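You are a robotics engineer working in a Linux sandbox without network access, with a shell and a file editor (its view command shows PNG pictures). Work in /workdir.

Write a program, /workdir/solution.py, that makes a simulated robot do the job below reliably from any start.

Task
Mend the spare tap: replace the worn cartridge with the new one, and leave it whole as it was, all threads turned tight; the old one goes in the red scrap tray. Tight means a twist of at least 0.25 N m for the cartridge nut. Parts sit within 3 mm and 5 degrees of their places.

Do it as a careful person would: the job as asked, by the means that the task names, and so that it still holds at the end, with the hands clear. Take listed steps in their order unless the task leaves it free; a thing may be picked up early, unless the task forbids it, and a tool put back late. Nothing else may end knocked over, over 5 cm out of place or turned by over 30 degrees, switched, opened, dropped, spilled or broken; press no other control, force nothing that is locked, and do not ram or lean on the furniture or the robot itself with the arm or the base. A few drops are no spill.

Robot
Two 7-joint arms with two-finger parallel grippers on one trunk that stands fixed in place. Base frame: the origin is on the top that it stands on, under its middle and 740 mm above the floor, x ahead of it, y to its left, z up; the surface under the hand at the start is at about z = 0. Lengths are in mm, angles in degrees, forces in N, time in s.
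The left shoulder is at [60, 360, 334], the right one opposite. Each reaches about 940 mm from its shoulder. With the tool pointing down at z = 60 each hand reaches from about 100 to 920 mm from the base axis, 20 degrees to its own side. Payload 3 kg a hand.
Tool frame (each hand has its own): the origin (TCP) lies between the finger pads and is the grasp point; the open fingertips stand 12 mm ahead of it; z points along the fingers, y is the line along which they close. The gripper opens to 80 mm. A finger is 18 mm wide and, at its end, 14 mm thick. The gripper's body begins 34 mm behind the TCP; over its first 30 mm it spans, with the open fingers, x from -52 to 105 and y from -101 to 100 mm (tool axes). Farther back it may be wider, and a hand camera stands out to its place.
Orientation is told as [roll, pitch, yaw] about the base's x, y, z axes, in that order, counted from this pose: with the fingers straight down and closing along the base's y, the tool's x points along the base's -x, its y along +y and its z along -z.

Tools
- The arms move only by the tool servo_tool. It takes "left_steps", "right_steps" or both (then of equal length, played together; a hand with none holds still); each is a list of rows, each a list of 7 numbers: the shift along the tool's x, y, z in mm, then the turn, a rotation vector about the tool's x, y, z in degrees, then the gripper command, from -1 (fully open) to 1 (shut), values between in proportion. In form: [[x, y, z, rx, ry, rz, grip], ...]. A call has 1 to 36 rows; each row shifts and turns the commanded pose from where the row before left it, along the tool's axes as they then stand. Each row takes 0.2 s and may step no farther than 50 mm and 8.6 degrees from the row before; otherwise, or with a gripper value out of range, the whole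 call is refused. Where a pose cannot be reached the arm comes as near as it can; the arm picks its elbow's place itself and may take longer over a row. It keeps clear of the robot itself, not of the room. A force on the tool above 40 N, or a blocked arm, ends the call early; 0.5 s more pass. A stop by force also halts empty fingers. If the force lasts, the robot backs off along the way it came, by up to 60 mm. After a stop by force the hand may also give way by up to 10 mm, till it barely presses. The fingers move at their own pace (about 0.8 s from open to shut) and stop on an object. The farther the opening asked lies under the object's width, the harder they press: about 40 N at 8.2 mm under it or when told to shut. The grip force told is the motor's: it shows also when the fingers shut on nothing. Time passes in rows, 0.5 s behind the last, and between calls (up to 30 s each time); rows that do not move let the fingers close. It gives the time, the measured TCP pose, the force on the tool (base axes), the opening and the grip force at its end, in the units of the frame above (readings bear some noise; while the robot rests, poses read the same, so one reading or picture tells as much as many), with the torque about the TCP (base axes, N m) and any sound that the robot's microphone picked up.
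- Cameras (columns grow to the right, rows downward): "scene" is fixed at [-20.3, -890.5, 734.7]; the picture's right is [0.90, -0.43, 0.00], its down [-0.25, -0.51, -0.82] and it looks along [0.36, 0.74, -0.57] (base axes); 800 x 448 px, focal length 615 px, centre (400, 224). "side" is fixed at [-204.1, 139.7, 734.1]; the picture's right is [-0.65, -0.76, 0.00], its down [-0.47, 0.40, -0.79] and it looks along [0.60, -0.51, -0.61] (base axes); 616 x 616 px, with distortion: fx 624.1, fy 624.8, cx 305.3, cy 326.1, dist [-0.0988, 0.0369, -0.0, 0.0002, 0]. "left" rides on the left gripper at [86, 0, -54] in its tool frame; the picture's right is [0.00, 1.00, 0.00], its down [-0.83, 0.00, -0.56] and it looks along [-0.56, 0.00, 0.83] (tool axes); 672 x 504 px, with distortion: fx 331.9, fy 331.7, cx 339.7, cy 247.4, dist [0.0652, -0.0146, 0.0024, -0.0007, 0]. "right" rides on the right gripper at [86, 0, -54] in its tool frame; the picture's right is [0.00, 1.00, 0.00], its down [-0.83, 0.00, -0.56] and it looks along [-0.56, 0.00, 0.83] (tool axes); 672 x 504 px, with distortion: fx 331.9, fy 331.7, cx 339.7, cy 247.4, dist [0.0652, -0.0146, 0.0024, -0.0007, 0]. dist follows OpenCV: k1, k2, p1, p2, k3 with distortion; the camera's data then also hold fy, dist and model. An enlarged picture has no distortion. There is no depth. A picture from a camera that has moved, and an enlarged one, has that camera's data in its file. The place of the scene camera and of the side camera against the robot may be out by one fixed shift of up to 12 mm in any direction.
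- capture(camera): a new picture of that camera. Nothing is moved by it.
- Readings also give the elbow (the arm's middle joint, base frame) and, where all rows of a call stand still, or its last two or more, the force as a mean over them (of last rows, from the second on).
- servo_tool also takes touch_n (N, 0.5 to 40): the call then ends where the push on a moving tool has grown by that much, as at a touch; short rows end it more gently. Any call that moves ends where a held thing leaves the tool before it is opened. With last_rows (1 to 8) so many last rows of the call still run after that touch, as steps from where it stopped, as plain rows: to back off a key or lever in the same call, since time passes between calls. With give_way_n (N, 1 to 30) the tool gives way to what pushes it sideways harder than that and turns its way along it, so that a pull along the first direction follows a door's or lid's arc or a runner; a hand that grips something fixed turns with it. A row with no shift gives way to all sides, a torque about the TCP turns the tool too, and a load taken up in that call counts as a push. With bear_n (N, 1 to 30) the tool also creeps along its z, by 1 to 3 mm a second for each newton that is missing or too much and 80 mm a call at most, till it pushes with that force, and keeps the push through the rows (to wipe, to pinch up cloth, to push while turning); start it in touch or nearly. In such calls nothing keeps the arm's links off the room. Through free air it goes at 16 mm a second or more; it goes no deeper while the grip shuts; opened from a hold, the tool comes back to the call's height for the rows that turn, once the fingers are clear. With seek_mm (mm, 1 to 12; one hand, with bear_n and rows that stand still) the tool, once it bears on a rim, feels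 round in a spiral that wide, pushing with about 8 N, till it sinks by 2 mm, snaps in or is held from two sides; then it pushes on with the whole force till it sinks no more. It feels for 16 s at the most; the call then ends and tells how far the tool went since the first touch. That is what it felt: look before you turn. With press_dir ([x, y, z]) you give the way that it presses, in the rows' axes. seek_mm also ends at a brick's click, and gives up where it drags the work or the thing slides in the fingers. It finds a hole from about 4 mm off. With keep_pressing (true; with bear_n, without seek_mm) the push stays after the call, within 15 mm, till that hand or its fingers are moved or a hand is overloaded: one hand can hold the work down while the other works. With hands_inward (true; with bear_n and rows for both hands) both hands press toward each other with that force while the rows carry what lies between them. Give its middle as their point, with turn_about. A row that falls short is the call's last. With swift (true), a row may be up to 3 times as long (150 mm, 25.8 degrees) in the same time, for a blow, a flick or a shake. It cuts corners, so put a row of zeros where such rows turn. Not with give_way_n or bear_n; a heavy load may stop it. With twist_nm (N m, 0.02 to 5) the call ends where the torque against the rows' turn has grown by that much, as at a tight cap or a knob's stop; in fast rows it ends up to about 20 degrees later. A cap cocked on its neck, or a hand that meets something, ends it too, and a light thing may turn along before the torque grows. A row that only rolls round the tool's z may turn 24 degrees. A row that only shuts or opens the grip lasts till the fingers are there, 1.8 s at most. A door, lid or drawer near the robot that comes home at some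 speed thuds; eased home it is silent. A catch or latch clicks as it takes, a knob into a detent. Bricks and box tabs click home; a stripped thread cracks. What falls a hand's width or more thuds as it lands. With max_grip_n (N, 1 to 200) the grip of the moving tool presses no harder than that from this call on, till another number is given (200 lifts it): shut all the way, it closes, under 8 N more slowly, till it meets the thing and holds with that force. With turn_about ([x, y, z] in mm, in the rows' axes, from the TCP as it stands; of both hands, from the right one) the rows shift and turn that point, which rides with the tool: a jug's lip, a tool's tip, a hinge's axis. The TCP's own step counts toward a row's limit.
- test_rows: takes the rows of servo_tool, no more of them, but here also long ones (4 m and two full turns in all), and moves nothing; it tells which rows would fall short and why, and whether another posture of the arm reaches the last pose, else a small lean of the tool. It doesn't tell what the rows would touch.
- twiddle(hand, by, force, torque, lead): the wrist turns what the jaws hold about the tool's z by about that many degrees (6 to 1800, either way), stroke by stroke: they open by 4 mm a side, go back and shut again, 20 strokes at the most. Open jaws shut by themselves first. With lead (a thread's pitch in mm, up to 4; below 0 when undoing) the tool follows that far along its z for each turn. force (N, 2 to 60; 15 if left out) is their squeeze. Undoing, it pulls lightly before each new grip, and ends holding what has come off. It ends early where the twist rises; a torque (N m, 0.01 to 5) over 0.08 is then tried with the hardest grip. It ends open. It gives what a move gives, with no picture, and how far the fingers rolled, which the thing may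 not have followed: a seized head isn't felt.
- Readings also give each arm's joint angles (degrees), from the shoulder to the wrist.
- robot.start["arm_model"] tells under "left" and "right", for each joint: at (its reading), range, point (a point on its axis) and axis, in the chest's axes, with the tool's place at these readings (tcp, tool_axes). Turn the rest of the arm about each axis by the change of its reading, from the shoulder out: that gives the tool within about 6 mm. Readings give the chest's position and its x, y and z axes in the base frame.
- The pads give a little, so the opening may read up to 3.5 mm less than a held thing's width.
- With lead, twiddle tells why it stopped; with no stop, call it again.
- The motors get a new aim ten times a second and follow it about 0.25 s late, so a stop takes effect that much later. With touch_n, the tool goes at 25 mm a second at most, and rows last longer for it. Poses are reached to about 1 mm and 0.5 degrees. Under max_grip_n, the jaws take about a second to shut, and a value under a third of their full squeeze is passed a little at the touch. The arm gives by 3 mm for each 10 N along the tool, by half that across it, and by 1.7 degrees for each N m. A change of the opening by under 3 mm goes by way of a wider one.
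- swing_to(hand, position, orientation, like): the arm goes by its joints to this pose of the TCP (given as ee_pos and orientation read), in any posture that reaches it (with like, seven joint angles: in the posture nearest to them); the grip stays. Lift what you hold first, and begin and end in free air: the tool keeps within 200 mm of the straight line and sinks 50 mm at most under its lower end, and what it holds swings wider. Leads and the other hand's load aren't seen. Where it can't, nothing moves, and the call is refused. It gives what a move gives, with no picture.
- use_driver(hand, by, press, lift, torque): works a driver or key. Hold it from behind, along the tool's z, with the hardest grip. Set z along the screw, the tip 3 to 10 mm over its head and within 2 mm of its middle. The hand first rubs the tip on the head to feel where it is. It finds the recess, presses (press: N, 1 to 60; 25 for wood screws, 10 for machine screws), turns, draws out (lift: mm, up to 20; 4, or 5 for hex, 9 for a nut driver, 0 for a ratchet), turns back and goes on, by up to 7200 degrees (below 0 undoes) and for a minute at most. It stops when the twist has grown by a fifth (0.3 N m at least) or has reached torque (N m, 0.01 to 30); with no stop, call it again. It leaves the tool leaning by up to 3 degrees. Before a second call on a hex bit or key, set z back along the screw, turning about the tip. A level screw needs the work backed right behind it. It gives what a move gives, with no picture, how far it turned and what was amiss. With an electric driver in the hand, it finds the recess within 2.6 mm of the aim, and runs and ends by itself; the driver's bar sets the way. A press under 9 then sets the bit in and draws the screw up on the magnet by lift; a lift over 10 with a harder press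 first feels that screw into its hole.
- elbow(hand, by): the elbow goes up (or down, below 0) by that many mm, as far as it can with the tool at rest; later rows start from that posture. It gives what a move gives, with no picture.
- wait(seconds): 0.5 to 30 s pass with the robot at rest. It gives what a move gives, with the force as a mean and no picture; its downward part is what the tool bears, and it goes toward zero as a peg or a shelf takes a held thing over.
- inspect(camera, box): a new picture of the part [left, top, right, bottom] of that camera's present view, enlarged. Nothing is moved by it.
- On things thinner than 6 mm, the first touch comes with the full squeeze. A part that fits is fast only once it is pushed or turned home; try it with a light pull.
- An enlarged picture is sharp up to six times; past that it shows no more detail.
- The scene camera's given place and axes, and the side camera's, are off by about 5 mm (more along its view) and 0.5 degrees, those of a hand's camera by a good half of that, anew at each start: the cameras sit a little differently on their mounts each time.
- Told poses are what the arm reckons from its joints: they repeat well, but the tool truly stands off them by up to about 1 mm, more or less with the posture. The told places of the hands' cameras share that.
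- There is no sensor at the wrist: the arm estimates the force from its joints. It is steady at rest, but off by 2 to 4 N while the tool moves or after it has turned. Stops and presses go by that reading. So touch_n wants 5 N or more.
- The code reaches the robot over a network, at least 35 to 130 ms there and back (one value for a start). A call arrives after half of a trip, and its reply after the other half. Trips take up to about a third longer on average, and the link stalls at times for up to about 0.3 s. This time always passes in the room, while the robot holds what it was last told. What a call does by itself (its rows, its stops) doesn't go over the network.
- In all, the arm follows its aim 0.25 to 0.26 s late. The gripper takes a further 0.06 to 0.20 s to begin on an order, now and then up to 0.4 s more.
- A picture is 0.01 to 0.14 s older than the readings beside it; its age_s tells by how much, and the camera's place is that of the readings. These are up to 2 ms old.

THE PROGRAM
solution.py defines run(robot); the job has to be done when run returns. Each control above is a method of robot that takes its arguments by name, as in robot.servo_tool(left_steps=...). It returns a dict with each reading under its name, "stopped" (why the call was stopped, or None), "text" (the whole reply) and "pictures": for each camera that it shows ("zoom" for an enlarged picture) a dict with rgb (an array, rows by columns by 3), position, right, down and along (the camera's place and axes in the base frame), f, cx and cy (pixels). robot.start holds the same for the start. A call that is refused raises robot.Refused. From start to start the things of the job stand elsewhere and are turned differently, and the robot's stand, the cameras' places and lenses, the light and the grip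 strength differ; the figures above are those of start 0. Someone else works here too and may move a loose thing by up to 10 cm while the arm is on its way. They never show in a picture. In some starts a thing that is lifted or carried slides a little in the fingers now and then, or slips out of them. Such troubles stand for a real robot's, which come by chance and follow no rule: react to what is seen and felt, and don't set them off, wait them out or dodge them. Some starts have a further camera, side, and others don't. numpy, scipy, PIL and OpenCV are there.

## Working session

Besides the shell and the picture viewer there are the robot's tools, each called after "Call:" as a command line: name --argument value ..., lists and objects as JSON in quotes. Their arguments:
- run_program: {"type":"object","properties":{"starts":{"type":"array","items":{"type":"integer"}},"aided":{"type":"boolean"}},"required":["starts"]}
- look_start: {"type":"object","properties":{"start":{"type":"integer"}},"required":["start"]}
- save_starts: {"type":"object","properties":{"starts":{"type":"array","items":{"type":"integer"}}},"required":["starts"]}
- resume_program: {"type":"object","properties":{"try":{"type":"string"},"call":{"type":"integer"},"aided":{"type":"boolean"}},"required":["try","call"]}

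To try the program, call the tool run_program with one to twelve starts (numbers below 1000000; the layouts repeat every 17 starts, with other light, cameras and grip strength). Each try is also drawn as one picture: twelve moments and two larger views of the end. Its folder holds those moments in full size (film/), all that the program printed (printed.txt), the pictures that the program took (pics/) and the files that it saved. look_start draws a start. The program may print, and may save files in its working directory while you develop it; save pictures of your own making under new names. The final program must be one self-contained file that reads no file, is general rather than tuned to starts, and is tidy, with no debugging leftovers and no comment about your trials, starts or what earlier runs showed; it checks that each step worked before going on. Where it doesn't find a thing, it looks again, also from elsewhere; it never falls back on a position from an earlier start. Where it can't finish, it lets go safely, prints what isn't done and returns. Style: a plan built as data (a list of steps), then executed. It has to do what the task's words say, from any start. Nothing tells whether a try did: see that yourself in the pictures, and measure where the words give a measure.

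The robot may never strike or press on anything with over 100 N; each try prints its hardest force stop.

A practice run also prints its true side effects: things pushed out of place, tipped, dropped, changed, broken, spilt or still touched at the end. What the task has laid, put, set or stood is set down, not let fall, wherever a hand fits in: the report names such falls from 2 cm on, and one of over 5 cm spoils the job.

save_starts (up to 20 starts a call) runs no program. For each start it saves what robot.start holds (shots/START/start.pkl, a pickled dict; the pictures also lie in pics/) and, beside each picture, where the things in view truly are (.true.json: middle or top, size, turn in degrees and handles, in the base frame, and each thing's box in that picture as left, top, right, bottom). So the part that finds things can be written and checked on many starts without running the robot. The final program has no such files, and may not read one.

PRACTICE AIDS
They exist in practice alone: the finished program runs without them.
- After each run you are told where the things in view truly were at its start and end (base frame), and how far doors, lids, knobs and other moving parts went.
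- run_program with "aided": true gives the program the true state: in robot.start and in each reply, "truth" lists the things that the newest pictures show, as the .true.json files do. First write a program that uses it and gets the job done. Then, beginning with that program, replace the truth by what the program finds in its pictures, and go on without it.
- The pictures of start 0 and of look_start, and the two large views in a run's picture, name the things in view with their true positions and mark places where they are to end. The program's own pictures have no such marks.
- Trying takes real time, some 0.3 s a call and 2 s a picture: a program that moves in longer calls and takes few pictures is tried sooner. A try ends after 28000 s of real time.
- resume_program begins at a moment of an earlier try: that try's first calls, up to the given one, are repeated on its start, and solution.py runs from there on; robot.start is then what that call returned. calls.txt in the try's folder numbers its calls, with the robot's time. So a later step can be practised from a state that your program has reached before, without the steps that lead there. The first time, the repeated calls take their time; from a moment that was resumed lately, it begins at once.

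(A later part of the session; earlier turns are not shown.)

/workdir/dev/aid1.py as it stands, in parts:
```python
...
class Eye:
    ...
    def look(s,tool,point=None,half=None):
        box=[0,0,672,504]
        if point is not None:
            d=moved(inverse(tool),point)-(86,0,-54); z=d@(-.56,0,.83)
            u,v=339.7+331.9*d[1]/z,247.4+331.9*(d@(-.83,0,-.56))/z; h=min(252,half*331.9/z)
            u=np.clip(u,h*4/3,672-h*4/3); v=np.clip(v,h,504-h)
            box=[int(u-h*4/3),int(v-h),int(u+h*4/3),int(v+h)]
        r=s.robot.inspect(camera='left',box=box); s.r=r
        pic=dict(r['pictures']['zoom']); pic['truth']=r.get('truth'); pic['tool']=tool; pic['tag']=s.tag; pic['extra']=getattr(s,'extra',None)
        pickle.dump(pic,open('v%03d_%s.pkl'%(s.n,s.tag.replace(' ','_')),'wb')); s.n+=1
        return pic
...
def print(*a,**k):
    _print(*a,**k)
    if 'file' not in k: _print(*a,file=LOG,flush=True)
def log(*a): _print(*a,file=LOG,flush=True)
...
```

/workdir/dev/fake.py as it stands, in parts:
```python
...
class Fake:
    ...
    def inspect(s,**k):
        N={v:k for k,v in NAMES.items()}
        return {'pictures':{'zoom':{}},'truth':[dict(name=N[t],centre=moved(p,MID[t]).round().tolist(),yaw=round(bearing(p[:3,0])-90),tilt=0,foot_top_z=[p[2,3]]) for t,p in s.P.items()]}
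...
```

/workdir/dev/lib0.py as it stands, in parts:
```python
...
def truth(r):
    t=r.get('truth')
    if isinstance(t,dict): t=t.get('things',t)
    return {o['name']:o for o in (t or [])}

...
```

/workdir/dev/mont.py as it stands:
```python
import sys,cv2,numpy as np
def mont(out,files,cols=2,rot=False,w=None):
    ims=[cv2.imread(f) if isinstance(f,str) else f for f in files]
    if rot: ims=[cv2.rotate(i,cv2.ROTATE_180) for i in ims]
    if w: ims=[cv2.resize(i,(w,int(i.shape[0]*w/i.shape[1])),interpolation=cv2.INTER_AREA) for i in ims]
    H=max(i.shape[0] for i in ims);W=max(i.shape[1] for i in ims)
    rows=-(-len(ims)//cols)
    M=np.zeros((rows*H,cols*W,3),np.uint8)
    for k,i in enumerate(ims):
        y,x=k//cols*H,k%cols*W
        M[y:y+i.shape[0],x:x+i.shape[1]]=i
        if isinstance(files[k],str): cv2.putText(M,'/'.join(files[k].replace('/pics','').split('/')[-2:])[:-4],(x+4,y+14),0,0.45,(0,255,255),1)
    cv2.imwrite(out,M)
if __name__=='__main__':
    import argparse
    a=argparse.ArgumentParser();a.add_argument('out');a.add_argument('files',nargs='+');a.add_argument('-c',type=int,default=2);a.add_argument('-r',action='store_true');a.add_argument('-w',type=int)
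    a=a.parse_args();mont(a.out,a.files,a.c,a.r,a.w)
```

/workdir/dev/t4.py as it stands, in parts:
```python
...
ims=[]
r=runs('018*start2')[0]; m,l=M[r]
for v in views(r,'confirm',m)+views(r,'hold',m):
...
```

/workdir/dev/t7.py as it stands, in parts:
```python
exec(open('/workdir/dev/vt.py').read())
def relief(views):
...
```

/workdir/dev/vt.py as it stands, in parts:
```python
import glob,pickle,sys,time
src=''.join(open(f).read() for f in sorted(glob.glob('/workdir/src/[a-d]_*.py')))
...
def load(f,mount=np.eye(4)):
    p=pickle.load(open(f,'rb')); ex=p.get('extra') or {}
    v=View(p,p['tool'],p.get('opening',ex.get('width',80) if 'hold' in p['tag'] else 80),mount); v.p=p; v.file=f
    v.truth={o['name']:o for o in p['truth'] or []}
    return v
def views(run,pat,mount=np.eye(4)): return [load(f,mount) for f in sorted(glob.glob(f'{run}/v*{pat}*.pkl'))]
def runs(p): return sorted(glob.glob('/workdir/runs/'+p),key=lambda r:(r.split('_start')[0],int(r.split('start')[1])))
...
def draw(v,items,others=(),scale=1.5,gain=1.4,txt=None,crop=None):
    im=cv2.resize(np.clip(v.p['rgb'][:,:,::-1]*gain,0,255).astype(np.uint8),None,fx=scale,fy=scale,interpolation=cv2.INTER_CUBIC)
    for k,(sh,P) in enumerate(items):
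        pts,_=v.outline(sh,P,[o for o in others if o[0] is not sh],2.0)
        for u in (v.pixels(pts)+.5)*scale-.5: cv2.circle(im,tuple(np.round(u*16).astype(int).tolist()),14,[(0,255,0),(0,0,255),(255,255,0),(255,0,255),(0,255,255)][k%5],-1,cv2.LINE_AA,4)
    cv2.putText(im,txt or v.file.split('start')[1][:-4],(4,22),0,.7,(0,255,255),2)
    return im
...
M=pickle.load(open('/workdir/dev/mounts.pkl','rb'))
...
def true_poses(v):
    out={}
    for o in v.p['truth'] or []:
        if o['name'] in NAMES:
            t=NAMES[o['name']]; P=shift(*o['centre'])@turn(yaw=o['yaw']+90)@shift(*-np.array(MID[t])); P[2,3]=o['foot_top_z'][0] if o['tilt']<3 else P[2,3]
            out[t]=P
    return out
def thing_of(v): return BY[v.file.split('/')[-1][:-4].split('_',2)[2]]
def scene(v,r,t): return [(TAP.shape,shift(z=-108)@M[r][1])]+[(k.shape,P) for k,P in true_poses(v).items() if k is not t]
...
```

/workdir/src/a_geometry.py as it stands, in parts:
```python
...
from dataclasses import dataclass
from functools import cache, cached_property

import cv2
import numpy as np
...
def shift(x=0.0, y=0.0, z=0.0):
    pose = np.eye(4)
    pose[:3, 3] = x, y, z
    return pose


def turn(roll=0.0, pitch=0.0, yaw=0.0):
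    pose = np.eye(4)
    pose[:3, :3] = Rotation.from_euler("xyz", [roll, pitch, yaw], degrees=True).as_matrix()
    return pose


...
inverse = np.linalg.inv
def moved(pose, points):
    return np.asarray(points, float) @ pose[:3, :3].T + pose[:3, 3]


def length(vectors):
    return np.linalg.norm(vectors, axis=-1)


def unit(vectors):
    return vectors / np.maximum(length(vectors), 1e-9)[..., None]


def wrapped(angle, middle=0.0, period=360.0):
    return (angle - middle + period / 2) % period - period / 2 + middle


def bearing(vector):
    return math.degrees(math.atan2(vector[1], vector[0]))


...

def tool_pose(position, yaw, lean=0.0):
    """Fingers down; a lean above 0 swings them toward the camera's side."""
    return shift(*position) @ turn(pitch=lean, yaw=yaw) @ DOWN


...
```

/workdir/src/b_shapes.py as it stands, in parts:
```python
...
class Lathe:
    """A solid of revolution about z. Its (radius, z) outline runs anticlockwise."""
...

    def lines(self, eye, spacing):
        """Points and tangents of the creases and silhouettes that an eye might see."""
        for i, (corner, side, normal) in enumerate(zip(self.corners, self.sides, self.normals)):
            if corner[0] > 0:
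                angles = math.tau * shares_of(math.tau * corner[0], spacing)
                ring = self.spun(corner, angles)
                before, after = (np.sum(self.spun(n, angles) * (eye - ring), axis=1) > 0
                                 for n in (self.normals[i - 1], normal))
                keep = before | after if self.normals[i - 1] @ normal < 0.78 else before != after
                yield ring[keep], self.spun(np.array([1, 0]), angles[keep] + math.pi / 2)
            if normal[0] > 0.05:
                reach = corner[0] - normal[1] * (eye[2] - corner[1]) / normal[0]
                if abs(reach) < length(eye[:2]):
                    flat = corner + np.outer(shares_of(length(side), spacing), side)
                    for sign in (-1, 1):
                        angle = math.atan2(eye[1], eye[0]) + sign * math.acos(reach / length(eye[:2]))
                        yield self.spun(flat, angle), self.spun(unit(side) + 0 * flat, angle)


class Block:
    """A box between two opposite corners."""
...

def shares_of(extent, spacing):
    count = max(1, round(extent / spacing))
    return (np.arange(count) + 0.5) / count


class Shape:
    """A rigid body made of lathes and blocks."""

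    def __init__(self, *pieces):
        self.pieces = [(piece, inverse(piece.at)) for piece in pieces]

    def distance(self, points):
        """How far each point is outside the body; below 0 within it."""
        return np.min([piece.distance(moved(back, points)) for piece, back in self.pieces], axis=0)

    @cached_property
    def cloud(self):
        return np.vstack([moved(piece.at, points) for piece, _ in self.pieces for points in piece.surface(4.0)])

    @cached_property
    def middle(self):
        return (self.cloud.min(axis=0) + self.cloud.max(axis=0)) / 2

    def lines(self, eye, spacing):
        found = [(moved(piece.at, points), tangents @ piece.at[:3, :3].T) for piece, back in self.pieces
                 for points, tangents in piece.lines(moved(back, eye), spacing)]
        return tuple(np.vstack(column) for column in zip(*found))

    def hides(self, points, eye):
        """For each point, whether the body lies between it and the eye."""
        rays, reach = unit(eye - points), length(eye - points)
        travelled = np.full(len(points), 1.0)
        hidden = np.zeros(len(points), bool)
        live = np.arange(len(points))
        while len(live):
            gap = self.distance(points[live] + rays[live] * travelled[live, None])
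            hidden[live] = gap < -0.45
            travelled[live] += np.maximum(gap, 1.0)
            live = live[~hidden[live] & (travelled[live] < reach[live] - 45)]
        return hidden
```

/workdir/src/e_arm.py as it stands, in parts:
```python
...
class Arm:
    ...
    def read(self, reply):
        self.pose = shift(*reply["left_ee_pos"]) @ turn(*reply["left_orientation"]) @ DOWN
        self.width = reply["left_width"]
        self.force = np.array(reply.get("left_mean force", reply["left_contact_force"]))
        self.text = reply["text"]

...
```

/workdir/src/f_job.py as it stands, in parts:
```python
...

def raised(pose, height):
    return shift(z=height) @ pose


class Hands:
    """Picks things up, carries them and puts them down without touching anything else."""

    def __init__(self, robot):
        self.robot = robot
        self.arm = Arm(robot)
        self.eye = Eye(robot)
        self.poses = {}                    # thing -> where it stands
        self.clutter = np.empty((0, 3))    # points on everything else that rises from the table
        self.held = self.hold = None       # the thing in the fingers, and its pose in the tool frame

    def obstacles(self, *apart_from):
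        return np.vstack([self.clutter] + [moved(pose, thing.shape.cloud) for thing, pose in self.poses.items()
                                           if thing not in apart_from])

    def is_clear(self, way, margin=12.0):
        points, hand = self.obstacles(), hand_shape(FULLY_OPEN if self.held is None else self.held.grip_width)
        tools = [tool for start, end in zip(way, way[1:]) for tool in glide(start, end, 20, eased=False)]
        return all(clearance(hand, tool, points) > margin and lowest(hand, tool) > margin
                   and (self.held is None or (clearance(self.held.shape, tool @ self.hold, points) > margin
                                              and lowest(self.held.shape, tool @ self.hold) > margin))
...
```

View /workdir/my/o1.png

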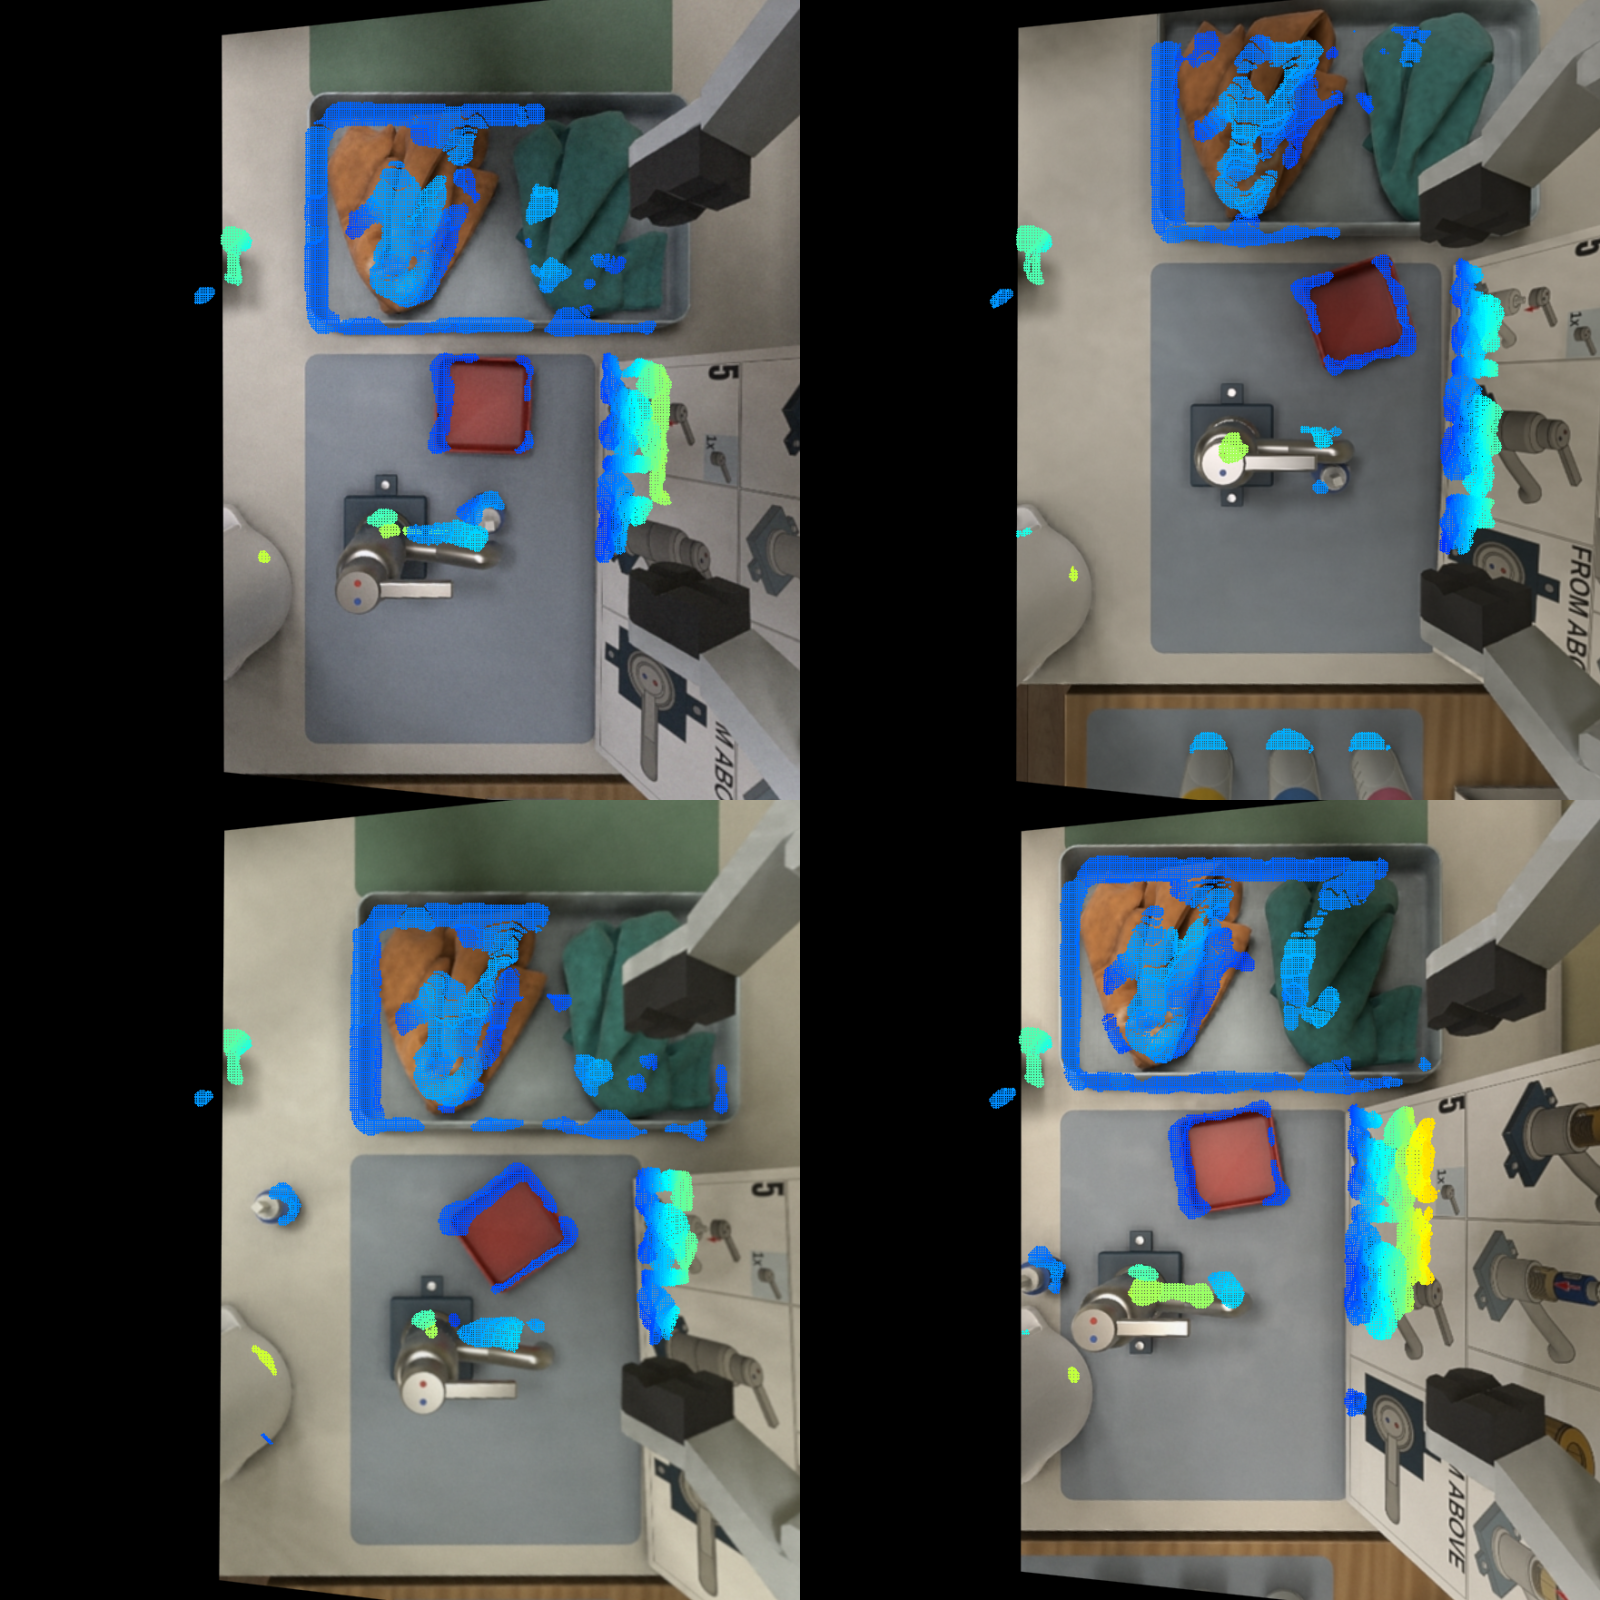

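```bash
cd /workdir && cp -r src my/src_018 && python3 - <<'E'
s=open('src/b_shapes.py').read()
a=s.index('class Shape:'); b=s.index('    def lines(self, eye, spacing):\n        found')
s=s[:a]+'''class Shape:
    """A rigid body made of lathes, blocks and other shapes."""

    def __init__(self, *pieces, at=np.eye(4)):
        self.at = at
        self.pieces = [(piece, inverse(piece.at)) for piece in pieces]

    def distance(self, points):
        """How far each point is outside the body; below 0 within it."""
        return np.min([piece.distance(moved(back, points)) for piece, back in self.pieces], axis=0)

    def surface(self, spacing):
        return [moved(piece.at, points) for piece, _ in self.pieces for points in piece.surface(spacing)]

    @cached_property
    def cloud(self):
        return np.vstack(self.surface(4.0))

    @cached_property
    def middle(self):
        return (self.cloud.min(axis=0) + self.cloud.max(axis=0)) / 2

    @cached_property
    def radius(self):
        return length(self.cloud - self.middle).max()

'''+s[b:]
s=s.replace('''        live = np.arange(len(points))
''','''        live = np.flatnonzero(length(np.cross(self.middle - points, rays)) < self.radius)
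''')
open('src/b_shapes.py','w').write(s)

s=open('src/a_geometry.py').read()
s=s.replace('''def tool_pose(position''','''def raised(pose, height):
    return shift(z=height) @ pose


def backed_off(tool, distance):
    return tool @ shift(z=-distance)


def screw(motion, about=(0, 0, 0)):
    """A small shift and a small turn (in radians) about a point, as a pose."""
    pose = shift(*np.add(about, motion[:3]))
    pose[:3, :3] = Rotation.from_rotvec(motion[3:]).as_matrix()
    return pose @ shift(*np.negative(about))


def span(half, step):
    return np.arange(-half, half + step / 2, step)


def lattice(xs, ys, zs):
    return np.array(list(itertools.product(xs, ys, zs)), float)


def tool_pose(position''')
s=s.replace('from functools import cache, cached_property\n','from functools import cache, cached_property\nfrom typing import NamedTuple\n')
open('src/a_geometry.py','w').write(s)
E
cat > src/c_things.py <<'E'
# ---------------------------------------------------------------- the robot and the things

OWN_SHOULDER, IDLE_SHOULDER = np.array([60.0, 360.0]), np.array([60.0, -360.0])
WRIST_MIDDLE = -115.0
FULLY_OPEN = 80.0
CAMERA = (86.0, 0.0, -54.0)


@cache
def finger_shapes(opening):
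    inner = opening / 2
    return [Shape(block) for side in (-1, 1) for block in (
        Block((-9, side * inner, -10), (9, side * (inner + 14), 12)),
        Block((-11, side * inner, -34), (11, side * (inner + 26), -10)))]


@cache
def hand_shape(opening):
    return Shape(*finger_shapes(opening),
                 Block((-32, -101, -130), (32, 101, -34)),
                 Block((-52, -45, -130), (0, 45, -40)),
                 Block((60, -25, -110), (108, 25, -34)),
                 Block((-70, -70, -290), (70, 70, -130)))


ANY_TILT = tuple((tilt, 0) for tilt in (0, 15, 30, 50, 70, 90, 110, 130, 150, 165, 180))


@dataclass(eq=False)
class Thing:
    """A thing's own frame has its origin under its middle and its z along its axis."""
    name: str
    shape: Shape
    colour: tuple = None         # hue and least saturation; None for steel
    postures: tuple = ANY_TILT   # (tilt, spin about its axis) in which it may come to rest
    round: bool = False          # any turn about its axis will do
    snaps: bool = False          # it is held in the tap by a catch
    seat: float = 0.0            # height of its foot in the whole tap
    entry: float = 0.0           # height of its foot where it is just clear of the tap
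    grip_height: float = 0.0     # where the fingers hold it
    grip_width: float = 0.0


TAP = Thing("tap", Shape(
    Block((-44, -44, 0), (44, 44, 11)), Block((-12, -68, 0), (12, 68, 3)),
    Lathe((0, 11), (31, 11), (31, 14), (27.5, 15), (27.5, 62), (21, 62), (21, 84), (18.5, 84), (18.5, 58), (0, 58)),
    Lathe((0, 0), (10, 0), (10, 88), (0, 88), at=shift(20, 0, 37) @ turn(pitch=75))))
TRAY = Thing("scrap tray", Shape(
    Block((-50, -50, 0), (50, 50, 4)),
    *(Block((46, -50, 0), (50, 50, 25), at=turn(yaw=yaw)) for yaw in (0, 90, 180, 270))),
    colour=(0, 0.4), postures=((0, 0),))
DOTS = np.array([(0, 7, 25.3), (0, -7, 25.3)])
LEVER = Thing("lever", Shape(
    Lathe((0, 0), (19, 0), (19, 14.7), (0, 14.7)), Lathe((0, 14.7), (19, 14.7), (18.8, 20.7), (16, 25), (0, 25)),
    Block((17, -6.5, 16.7), (72.4, 6.5, 21.6)),
    *(Lathe((0, -5), (2.75, -5), (2.75, 0), (0, 0), at=shift(*dot)) for dot in DOTS)),
    postures=((0, 0), (17, 0), (90, 80), (90, -80), (180, 0)),
    snaps=True, seat=108, entry=124, grip_height=16, grip_width=38)
DOME = Thing("dome", Shape(
    Lathe((26, 0), (27.65, 0), (27.65, 35), (26.3, 39.5), (23, 42.8), (18.5, 44.3), (13.4, 44.3), (13.4, 42.3),
          (18, 42.3), (22, 41), (25, 38), (26, 35))),
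    round=True, snaps=True, seat=62, entry=124, grip_height=31.5, grip_width=55)
NUT = Thing("cartridge nut", Shape(
    Lathe((22, 0), (24.5, 0), (24.5, 20), (24, 23), (12.7, 23), (12.7, 21), (22, 21))),
    colour=(-73, 0.45), round=True, seat=74, entry=124, grip_height=18.5, grip_width=49)
CARTRIDGE = Shape(
    Lathe((0, 0), (17.5, 0), (17.5, 35.7), (12.1, 35.7), (12.1, 47), (11, 48), (0, 48)),
    Block((-4.5, -4.5, 48), (4.5, 4.5, 65.5)), Block((-20.4, -3.8, 12), (-17, 3.8, 30)))
WORN = Thing("worn cartridge", CARTRIDGE, colour=(-44, 0.22), seat=58, entry=84, grip_height=62, grip_width=9)
NEW = Thing("new cartridge", CARTRIDGE, colour=(122, 0.3), seat=58, entry=84, grip_height=62, grip_width=9)

TRAY_FLOOR = 4.0
THREAD_PITCH, THREAD_TURNS = 2.0, 3.0
THREAD_LENGTH = THREAD_PITCH * THREAD_TURNS
TIGHTENING_TWIST = 0.55


E
cat > src/d_vision.py <<'E'
# ---------------------------------------------------------------- seeing

SURE = 0.55   # a thing counts as seen when this share of its outline is found


def blurred(image, sigma):
    return cv2.GaussianBlur(np.asarray(image, np.float32), (0, 0), sigma)


def widened(image, by):
    return cv2.dilate(np.asarray(image, np.float32), np.ones((2 * by + 1,) * 2, np.uint8))


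def level_grid(middle, half, cell):
    """A square of points on a level plane."""
    xs, ys = np.meshgrid(span(half, cell), span(half, cell))
    return np.dstack([xs, ys, 0 * xs]) + middle


def peaks(scores, count, apart):
    """Indices of the highest local maxima of a map."""
    tops = np.argwhere((scores == widened(scores, apart)) & (scores > 0))
    return [tuple(top) for top in tops[np.argsort(-scores[tuple(tops.T)])[:count]]]


class Eye:
    """The left hand's camera, with the error of its mount and its colour cast."""

    def __init__(self, arm):
        self.arm = arm
        self.mount = np.eye(4)
        self.first = View(self, arm.robot.start["pictures"]["left"], arm.pose, arm.width)
        self.cast = np.median(self.first.chroma[self.first.free == 0], axis=0)

    def look(self, point=None, radius=None):
        """A picture without distortion: of all in view, or enlarged about a point."""
        size = np.array(self.first.free.shape[::-1])
        middle = half = size / 2
        if point is not None:
            point = moved(self.first.tool @ inverse(self.arm.pose), point)
            half = half * min(1, radius / self.first.pixel_size(point) / half[1])
            middle = np.clip(self.first.pixels(point), half, size - half)
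        reply = self.arm.robot.inspect(camera="left", box=[int(v) for v in (*middle - half, *middle + half)])
        return View(self, reply["pictures"]["zoom"], self.arm.pose, self.arm.width)


class View:
    """One picture from the hand camera, in logarithms of brightness."""

    def __init__(self, camera, picture, tool, opening):
        self.camera, self.tool = camera, tool
        self.told = np.eye(4)
        self.told[:3] = np.transpose([picture[key] for key in ("right", "down", "along", "position")])
        self.focal, self.centre = picture["f"], np.array([picture["cx"], picture["cy"]]) - 0.5
        self.image = np.log(np.asarray(picture["rgb"], np.float32) + 12)
        self.remount()
        self.free = np.ones(self.image.shape[:2], np.float32)
        for finger in finger_shapes(round(opening)):
            self.cover(finger, tool)

    def remount(self):
        pose = self.told @ self.camera.mount
        self.eye, self.back = pose[:3, 3], inverse(pose)

    def pixels(self, points):
        local = moved(self.back, points)
        return self.focal * local[..., :2] / np.maximum(local[..., 2:], 1.0) + self.centre

    def pixel_size(self, point):
        return max(moved(self.back, point)[2], 30.0) / self.focal

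    def sample(self, image, points):
        """The values of an image at a 2-D array of points."""
        return cv2.remap(image, self.pixels(points).astype(np.float32), None, cv2.INTER_LINEAR)

    def patch(self, shape, pose):
        """The pixels that a body takes up."""
        hull = cv2.convexHull(np.round(self.pixels(moved(pose, shape.cloud))).astype(np.int32))
        return cv2.fillConvexPoly(np.zeros_like(self.free), hull, 1)

    def cover(self, shape, pose):
        """Leave a body's pixels out of all that follows."""
        self.free *= 1 - widened(self.patch(shape, pose), 3)

    def shows(self, points):
        return self.sample(self.free, points) > 0.99

    @property
    def chroma(self):
        smooth = blurred(self.image, 1.0)
        return smooth[..., ::2] - smooth[..., 1:2]

    def coloured_like(self, thing):
        chroma = self.chroma - self.camera.cast
        if thing.colour is None:
            return length(chroma) < 0.3
        hue, saturation = thing.colour
        return chroma @ turn(yaw=hue)[:2, 0] > np.maximum(saturation, 0.94 * length(chroma))

    @cached_property
    def noise(self):
        return 0.7 * np.median(length(gaussian_filter1d(cv2.blur(self.image, (1, 5)), 1.0, axis=1, order=1)))

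    @cached_property
    def edges(self):
        """Each sharp edge as a vector of length up to 1 at twice its angle."""
        dy, dx = np.gradient(blurred(self.image, 1.0), axis=(0, 1))
        slope = np.sqrt((dx * dx + dy * dy).sum(axis=2))
        ridge = np.maximum(slope - blurred(slope, 2.5), 0) ** 2
        doubled = np.dstack([(dx * dx - dy * dy).sum(axis=2), (2 * dx * dy).sum(axis=2)])
        return unit(doubled) * (ridge / (ridge + (1.5 * np.median(slope)) ** 2 + 1e-9))[..., None]

    def outline(self, shape, pose, others, spacing):
        """Points on the shape's visible edges, and the directions along these."""
        points, along = shape.lines(moved(inverse(pose), self.eye), spacing)
        points, along = moved(pose, points), along @ pose[:3, :3].T
        seen = self.shows(points[None])[0] & (length(np.cross(along, unit(points - self.eye))) > 0.25)
        for body, at in [(shape, pose), *others]:
            seen[seen] = ~body.hides(moved(inverse(at), points[seen]), moved(inverse(at), self.eye))
        return points[seen], along[seen]

    def crossings(self, points, along, reach):
        """Looks across each edge point: gives the directions, the offsets and the strength of an edge at each."""
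        pixel = self.pixel_size(points.mean(axis=0))
        across = unit(np.cross(along, points - self.eye))
        offsets = 0.7 * pixel * span(math.ceil(reach / (0.7 * pixel)) + 4, 1)
        lines = points[:, None] + across[:, None] * offsets[:, None]
        values = np.mean([self.sample(self.image, lines + along[:, None] * slide)
                          for slide in span(1, 0.5) * max(0.7, pixel)], axis=0)
        slope = length(gaussian_filter1d(values, 1.4, axis=1, order=1, mode="nearest"))
        ridge = np.maximum(slope - gaussian_filter1d(slope, 4, axis=1), 0) ** 2
        is_peak = slope == cv2.dilate(slope, np.ones((1, 3), np.uint8))
        return across, offsets, is_peak * ridge / (ridge + (1.5 * self.noise) ** 2 + 1e-9)


def find_dots(views, middle, half, cell):
    """Pairs of a red and a blue dot like those on the lever, level with `middle`, the clearest first."""
    grid = level_grid(middle, half, cell)
    maps = []
    for view in views:
        warmth = view.sample(view.image, grid) @ np.float32([1, -0.3, -0.7])
        spots = blurred(warmth, 1.5 / cell) - blurred(warmth, 3.5 / cell)
        maps.append(spots * (blurred(view.shows(grid), 3 / cell) > 0.95))
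    spots = np.median(maps, axis=0)

    def lone_spots(signed):
        for peak in peaks(signed, 40, round(4 / cell)):
            away = length(grid - grid[peak])
            strength = signed[peak] - signed[abs(away - 7) < cell / 2].max()
            if strength > 0.05:
                weights = np.maximum(signed / signed[peak] - 0.5, 0) * (away < 4)
                yield strength, np.tensordot(weights, grid, 2) / weights.sum()

    pairs = [(min(red[0], blue[0]), np.array([red[1], blue[1]]))
             for red, blue in itertools.product(lone_spots(spots), lone_spots(-spots))
             if abs(length(red[1] - blue[1]) - length(DOTS[0] - DOTS[1])) < 2.5]
    return [dots for _, dots in sorted(pairs, key=lambda pair: -pair[0])]


def calibrate(sightings, lever):
    """The camera's true place on its mount and the lever's pose, from (view, dots) seen from several sides."""
    seen = [(view.told, unit(moved(view.back, dots)), length(dots - view.eye)) for view, dots in sightings]

    def unpack(values):
        return screw(values[:6]), shift(*values[6:9]) @ lever @ turn(yaw=values[9])

    def errors(values):
        mount, pose = unpack(values)
        misses = [(unit(moved(inverse(told @ mount) @ pose, DOTS)) - rays) * far[:, None] / (0.08 + 0.0005 * far[0])
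                  for told, rays, far in seen]
        return np.concatenate([np.ravel(misses), values[:3] / (2, 2, 5), values[3:6] / 0.005, [values[8] / 0.7]])

    values = np.zeros(10)
    for loss in ("soft_l1", "cauchy"):
        values = least_squares(errors, values, x_scale=[1, 1, 1, .005, .005, .005, 1, 1, 1, 1], loss=loss, f_scale=3).x
    return unpack(values)


class Fit(NamedTuple):
    pose: np.ndarray
    share: float      # of the visible outline that lies on edges
    evidence: float   # grows with the length of outline found, and falls with that missed


def refine(shape, pose, views, others, slack, axes=np.eye(4)):
    """Pull the shape's outline onto the nearest edges.

    slack tells how freely it may shift along (mm) and turn about (degrees) the given axes.
    """
    freedom = np.kron(np.eye(2), axes[:3, :3]) * [*slack[:3], *np.radians(slack[3:])]
    gone = np.zeros(6)
    for widths in ((1.8, 1.8, 1.4, 1.2), (1.4, 1.2, 1.0, 0.8), (0.8, 0.6, 0.5), (0.5, 0.35, 0.35)):
        middle, looks = moved(pose, shape.middle), []
        for view in views:
            points, along = view.outline(shape, pose, others, 1.5)
            if len(points):
                across, offsets, strength = view.crossings(points, along, 3 * widths[0])
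                effect = np.hstack([across, np.cross(points - middle, across)]) @ freedom
                looks.append((effect, offsets, strength, max(0.7 * view.pixel_size(middle), 0.55 * (len(views) > 1))))
        if not looks:
            return Fit(pose, 0.0, -math.inf)
        motion = np.zeros(6)
        for width in widths:
            stiffness, pull, found = np.eye(6), -gone, []
            for effect, offsets, strength, finest in looks:
                misses = (offsets - (effect @ motion)[:, None]) / max(width, finest)
                votes = strength * np.exp(-0.5 * misses ** 2)
                trust = 0.1 / (votes.sum(axis=1) + 0.3) / max(width, finest) ** 2
                stiffness += effect.T * (trust * votes.sum(axis=1)) @ effect
                pull += effect.T @ (trust * (votes @ offsets))
                found.append((strength * (abs(misses) < 1.5)).max(axis=1))
            motion = np.linalg.solve(stiffness, pull)
        pose, gone = screw(freedom @ motion, middle) @ pose, gone + motion
    found = np.concatenate(found)
    return Fit(pose, found.sum() / (len(found) + 10), np.sum(found - 0.45))


def best_fit(shape, guesses, offsets, views, others, slack, axes):
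    """Slide each guessed pose by each offset, and refine the few that lie best on the edges."""
    spread = [blurred(view.edges, max(1.4 / view.pixel_size(guesses[0][:3, 3]), 1)) for view in views]
    ranked = []
    for guess in guesses:
        total, count = np.zeros(len(offsets)), 30 * len(views)
        for view, edges in zip(views, spread):
            points, along = view.outline(shape, guess, others, 3.5)
            if len(points):
                u, v = unit(view.pixels(points + along) - view.pixels(points)).T
                total += np.einsum("opc,cp->o", view.sample(edges, offsets[:, None] + points), [v * v - u * u, -2 * u * v])
                count += len(points)
        ranked.append((total.max() / count, shift(*offsets[total.argmax()]) @ guess))
    ranked.sort(key=lambda entry: -entry[0])
    return max((refine(shape, pose, views, others, slack, axes) for _, pose in ranked[:8]), key=lambda fit: fit.evidence)


def locate(thing, guesses, offsets, views, others, slack, axes=np.eye(4)):
    """The thing's pose, if its outline and its colour are found near one of the guesses; else None."""
    fit = best_fit(thing.shape, guesses, offsets, views, others, slack, axes)
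    if not thing.round:
        spins = [fit.pose @ turn(yaw=spin) for spin in range(0, 360, 10)]
        fit = best_fit(thing.shape, spins, np.zeros((1, 3)), views, others, slack, axes)
    colours = np.concatenate([view.coloured_like(thing)[view.patch(thing.shape, fit.pose) * view.free > 0]
                              for view in views])
    return fit.pose if fit.share > SURE and colours.mean() > 0.15 else None


def likely_places(thing, views, earlier_views):
    """Places on the table with edges of the thing's colour that the earlier views, if any, do not have."""
    grid = level_grid((*np.mean([view.eye[:2] for view in views], axis=0), 20), 400, 2.0)
    total = 0
    for view, earlier in itertools.zip_longest(views, earlier_views):
        edges = view.sample(widened(length(view.edges) > 0.4, 1) * widened(view.coloured_like(thing), 1) * view.free, grid)
        if earlier:
            edges *= earlier.sample(1 - widened(length(earlier.edges) > 0.2, 3), grid)
        total += blurred(edges, thing.shape.radius / 4)
    return [grid[peak] for peak in peaks(total, 4, 15) if total[peak] > 0.1]


def relief(views):
    """Points on whatever is not level with the table: along each ray, the height at which the views agree."""
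    eye = np.mean([view.eye for view in views], axis=0)
    rays = (level_grid((*eye[:2], 0), 440, 2.0) - eye) / eye[2]
    details = [(blurred(view.image, 0.8) - blurred(view.image, 3)).mean(axis=2) for view in views]
    layers = [np.dstack([detail * view.free, view.free]) for view, detail in zip(views, details)]
    best, heights, on_table = np.zeros((3, *rays.shape[:2]))
    for height in range(-40, 300, 4):
        points = eye + rays * (eye[2] - height)
        values, shown = np.moveaxis([view.sample(layer, points) for view, layer in zip(views, layers)], -1, 0)
        energy = (values ** 2).sum(axis=0)
        shared = (values.sum(axis=0) ** 2 - energy) / np.maximum(shown.sum(axis=0) - 1, 2)
        agreement = blurred(shared, 3) / (blurred(energy, 3) + 0.02 ** 2)
        heights[agreement > best] = height
        best = np.maximum(best, agreement)
        if abs(height) < 9:
            on_table = np.maximum(on_table, agreement)
    points = (eye + rays * (eye[2] - heights)[..., None])[best > np.maximum(0.7, on_table + 0.25)]
    return points[cKDTree(points).query_ball_point(points, 10, return_length=True) > 25][::7]


E
python3 - <<'E'
s=open('/workdir/dev/vt.py').read()
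s=s.replace('''    v=View(p,p['tool'],p.get('opening',ex.get('width',80) if 'hold' in p['tag'] else 80),mount); v.p=p; v.file=f
''','''    cam=types.SimpleNamespace(mount=mount,cast=p.get('cast'))
    v=View(cam,p,p['tool'],p.get('opening',ex.get('width',80) if 'hold' in p['tag'] else 80)); v.p=p; v.file=f
    if cam.cast is None:
        r=f.rsplit('/',1)[0]
        if r not in CAST:
            q=pickle.load(open(glob.glob(r+'/v000*')[0],'rb')); w=View(cam,q,q['tool'],80); CAST[r]=np.median(w.chroma[w.free==0],axis=0)
        cam.cast=CAST[r]
''').replace('import glob,pickle,sys,time','import glob,pickle,sys,time,types\nCAST={}')
s+='''
FITS=[]
_bf=best_fit
def best_fit(*a):
    f=_bf(*a); FITS.append(f); return f
def colour_share(t,P,V): return np.concatenate([v.coloured_like(t)[v.patch(t.shape,P)*v.free>0] for v in V]).mean()
'''
open('/workdir/dev/vt.py','w').write(s)
E
cat > dev/t8.py <<'E'
exec(open('/workdir/dev/vt.py').read())
ims=[]
for r in runs('018*'):
    m,l=M[r]; S=views(r,'survey',m); T={}
    for v in S: T.update(true_poses(v))
    o=[]
    for t in (TRAY,NEW):
        pl=likely_places(t,S,[]); o.append([round(float(length(p[:2]-T[t][:2,3]))) for p in pl])
        if t is TRAY:
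            t0=time.time(); P=locate(t,[shift(*pl[0][:2])@turn(yaw=y) for y in range(0,90,10)],lattice(span(30,3),span(30,3),[0]),S,[],(3,3,0,0,0,8))
            o.append(((P-T[t])[:2,3],round(wrapped(bearing(P[:3,0])-bearing(T[t][:3,0]),0,90),1),round(float(FITS[-1].share),2),round(time.time()-t0,1)))
    t0=time.time(); d=find_dots(S,(250,-150,133.3),300,1.0)
    print(r[-7:],S[0].camera.cast,o,len(d),'%.1fs'%(time.time()-t0))
r=runs('018*start2')[0]; m,l=M[r]
for v in views(r,'v000'[1:],m)+views(r,'019',m)+views(r,'020',m)+views(r,'010',m):
    im=draw(v,[(TRAY.shape,true_poses(views(r,'000',m)[0])[TRAY])],scale=1); im[cv2.Canny((v.free*255).astype(np.uint8),50,100)>0]=(255,0,255); ims.append(im)
mont('my/o1.png',ims,2)
E
python3 dev/t8.py
```

```text
Traceback (most recent call last):
  File "/workdir/dev/t8.py", line 11, in <module>
    o.append(((P-T[t])[:2,3],round(wrapped(bearing(P[:3,0])-bearing(T[t][:3,0]),0,90),1),round(float(FITS[-1].share),2),round(time.time()-t0,1)))
               ~^~~~~
TypeError: unsupported operand type(s) for -: 'NoneType' and 'float'
```

```bash
cd /workdir && sed -i 's/S,\[\],(3,3,0,0,0,8))/S,[],(3,3,0,0,0,8)); P=FITS[-1].pose/' dev/t8.py && python3 dev/t8.py
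```

```text
_start0 [ 0.02 -0.02] [[17], (array([ 1.25, -3.12]), -0.4, 0.49, 5.0), [5]] 3 0.8s
_start2 [ 0.02 -0.09] [[16], (array([2.16, 2.35]), 0.2, 0.51, 5.4), [9]] 1 0.8s
_start3 [ 0.   -0.05] [[21], (array([ 1.65, -2.5 ]), 0.5, 0.52, 5.7), [3]] 4 0.8s
_start4 [-0.01 -0.06] [[19], (array([1.68, 2.63]), -0.3, 0.56, 5.6), [9, 350]] 3 0.8s
_start5 [ 0.02 -0.07] [[14], (array([-0.28,  2.41]), 0.4, 0.57, 5.3), [5]] 1 0.9s
_start7 [ 0.01 -0.1 ] [[23], (array([ 3.81, -0.72]), 0.0, 0.56, 5.9), [5]] 2 0.9s
_start9 [ 0.   -0.08] [[23], (array([ 2.94, -0.33]), 0.3, 0.44, 5.9), [12]] 1 0.9s
start10 [ 0.   -0.07] [[13], (array([ 2.23, -1.08]), 0.4, 0.43, 5.6), [6]] 1 0.9s
start13 [ 0.04 -0.07] [[21], (array([-0.05,  2.75]), 0.3, 0.5, 5.3), [5, 482, 472, 543]] 3 0.9s
start14 [-0.09 -0.  ] [[10], (array([ 1.04, -1.87]), -0.4, 0.47, 6.3), [9]] 1 0.8s
start15 [ 0.02 -0.08] [[19], (array([3.8 , 2.07]), 0.2, 0.53, 5.7), [2]] 4 0.9s
start16 [ 0.04 -0.1 ] [[20], (array([3.24, 1.89]), 0.0, 0.52, 5.6), [4, 568]] 1 1.2s
```

View /workdir/my/o1.png

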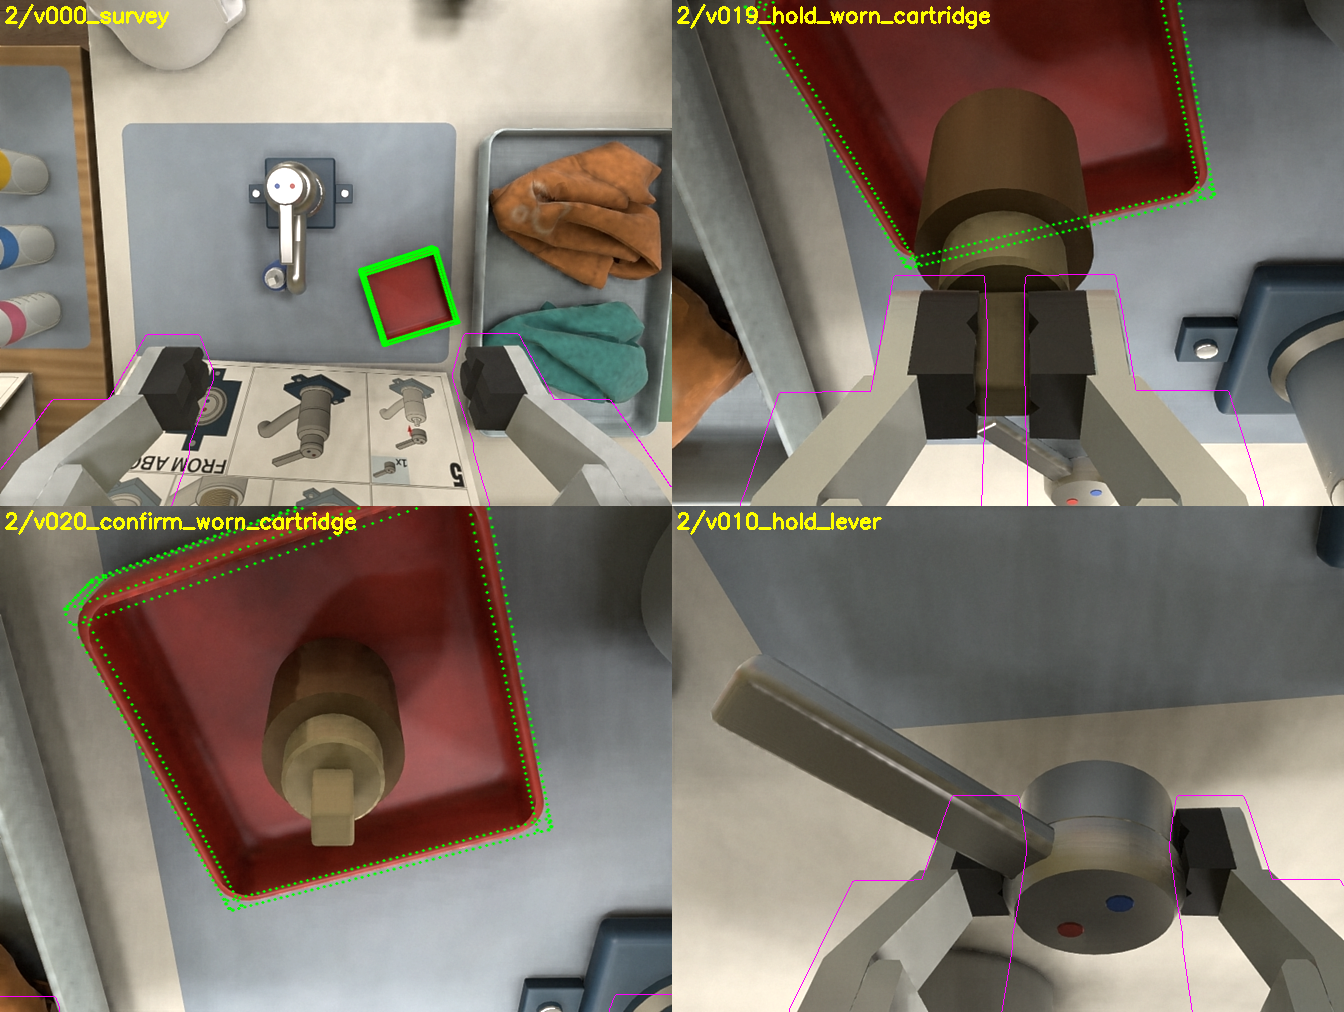

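```bash
cd /workdir && python3 -c "
exec(open('/workdir/dev/vt.py').read())
for r in runs('018*')[:5]: print(views(r,'000')[0].truth['scrap tray'])"
```

```text
{'name': 'scrap tray', 'centre': [340.0, -156.0, 13.0], 'size': [100.0, 100.0, 25.0], 'yaw': -92.0, 'tilt': 0, 'foot_top_z': [0.0, 25.0]}
{'name': 'scrap tray', 'centre': [418.0, -59.0, 13.0], 'size': [100.0, 100.0, 25.0], 'yaw': -72.0, 'tilt': 0, 'foot_top_z': [0.0, 25.0]}
{'name': 'scrap tray', 'centre': [403.0, -178.0, 13.0], 'size': [100.0, 100.0, 25.0], 'yaw': -85.0, 'tilt': 0, 'foot_top_z': [0.0, 25.0]}
{'name': 'scrap tray', 'centre': [294.0, -78.0, 13.0], 'size': [100.0, 100.0, 25.0], 'yaw': 9.0, 'tilt': 0, 'foot_top_z': [0.0, 25.0]}
{'name': 'scrap tray', 'centre': [277.0, -62.0, 13.0], 'size': [100.0, 100.0, 25.0], 'yaw': -128.0, 'tilt': 0, 'foot_top_z': [0.0, 25.0]}
```

```bash
cd /workdir && python3 - <<'E'
s=open('src/b_shapes.py').read()
s=s.replace('''def shares_of(''','''class Filler(Block):
    """A box that takes up room but has no edges to be seen."""

    def lines(self, eye, spacing):
        return []


def shares_of(''')
open('src/b_shapes.py','w').write(s)
s=open('src/c_things.py').read()
s=s.replace('''    Block((-50, -50, 0), (50, 50, 4)),
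    *(Block((46, -50, 0), (50, 50, 25), at=turn(yaw=yaw)) for yaw in (0, 90, 180, 270))),
''','''    Filler((-44, -44, 0), (44, 44, TRAY_FLOOR)),
    *(Shape(Filler((44, -46, 0), (46.5, 46, 20)),
            Lathe((0, -43), (1.8, -43), (1.8, 43), (0, 43), at=shift(48.2, 0, 23.2) @ turn(roll=90)), at=turn(yaw=yaw))
      for yaw in (0, 90, 180, 270))),
''').replace('TRAY_FLOOR = 4.0\n','').replace('TRAY = Thing','TRAY_FLOOR = 4.0\nTRAY = Thing')
open('src/c_things.py','w').write(s)
E
python3 dev/t8.py
cat > dev/t9.py <<'E'
exec(open('/workdir/dev/vt.py').read())
rng=np.random.default_rng(0); R={}
for r in runs('018*'):
    m,l=M[r]
    for v in views(r,'confirm',m):
        t=thing_of(v); T=true_poses(v)
        if t not in T: continue
        oth=scene(v,r,t); t0=time.time()
        g=shift(*rng.uniform(-9,9,2))@T[t]@turn(yaw=rng.uniform(-25,25))
        P=locate(t,[g],lattice(span(12,1.5),span(12,1.5),[0]),[v],oth,(3,3,0,0,0,8)); f=FITS[-1]; dt=time.time()-t0
        e=length((f.pose-T[t])[:3,3]); dy=0 if t.round else wrapped(bearing(f.pose[:3,0])-bearing(T[t][:3,0])); c=colour_share(t,f.pose,[v])
        if P is None or e>2.2 or abs(dy)>2: print(v.file[-36:],(f.pose-T[t])[:3,3],'%.1f'%dy,'share %.2f'%f.share,'col %.2f'%c)
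        a=rng.uniform(0,6.3); g=shift(30*np.cos(a),30*np.sin(a))@T[t]
        P=locate(t,[g],lattice(span(12,1.5),span(12,1.5),[0]),[v],oth,(3,3,0,0,0,8))
        R.setdefault(t.name,[]).append((f.share,e,abs(dy),c,dt,FITS[-1].share))
for k,x in R.items(): print(k,len(x),np.min(x,0),np.max(x,0))
E
python3 dev/t9.py
```

```text
art0/v017_confirm_worn_cartridge.pkl [0.55 1.09 0.  ] 93.3 share 0.89 col 0.37
art0/v019_confirm_worn_cartridge.pkl [-0.2   0.52  0.  ] 90.7 share 0.74 col 0.51
art2/v018_confirm_worn_cartridge.pkl [0.24 0.74 0.  ] 89.8 share 0.86 col 0.38
uns/018_start2/v027_confirm_dome.pkl [0.6 6.6 0. ] 0.0 share 0.75 col 1.00
art5/v018_confirm_worn_cartridge.pkl [-0.46  0.05  0.  ] -2.4 share 0.84 col 0.42
tart5/v026_confirm_new_cartridge.pkl [-0.82 -0.95  0.  ] -90.9 share 0.85 col 0.43
tart5/v028_confirm_new_cartridge.pkl [-1.07 -0.56  0.  ] -91.2 share 0.86 col 0.28
lever 26 [0.63 0.08 0.   0.93 0.67 0.14] [0.84 1.56 1.51 0.99 0.93 0.45]
dome 26 [0.69 0.08 0.   0.96 0.09 0.12] [0.95 6.63 0.   1.   0.12 0.35]
cartridge nut 21 [0.81 0.41 0.   0.6  0.09 0.18] [0.9  1.62 0.   0.84 0.12 0.43]
worn cartridge 10 [0.72 0.14 0.02 0.37 0.77 0.23] [ 0.89  1.25 93.29  0.62  0.9   0.56]
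new cartridge 11 [0.79 0.5  0.1  0.27 0.61 0.19] [ 0.89  1.52 91.24  0.47  0.81  0.45]Traceback (most recent call last):
  File "/workdir/dev/t8.py", line 10, in <module>
    t0=time.time(); P=locate(t,[shift(*pl[0][:2])@turn(yaw=y) for y in range(0,90,10)],lattice(span(30,3),span(30,3),[0]),S,[],(3,3,0,0,0,8)); P=FITS[-1].pose
                      ~~~~~~^^^^^^^^^^^^^^^^^^^^^^^^^^^^^^^^^^^^^^^^^^^^^^^^^^^^^^^^^^^^^^^^^^^^^^^^^^^^^^^^^^^^^^^^^^^^^^^^^^^^^^^^^^^^^^^^^
  File "src", line 572, in locate
  File "<string>", line 63, in best_fit
  File "src", line 560, in best_fit
  File "src", line 450, in outline
  File "src", line 240, in lines
ValueError: too many values to unpack (expected 2)
```

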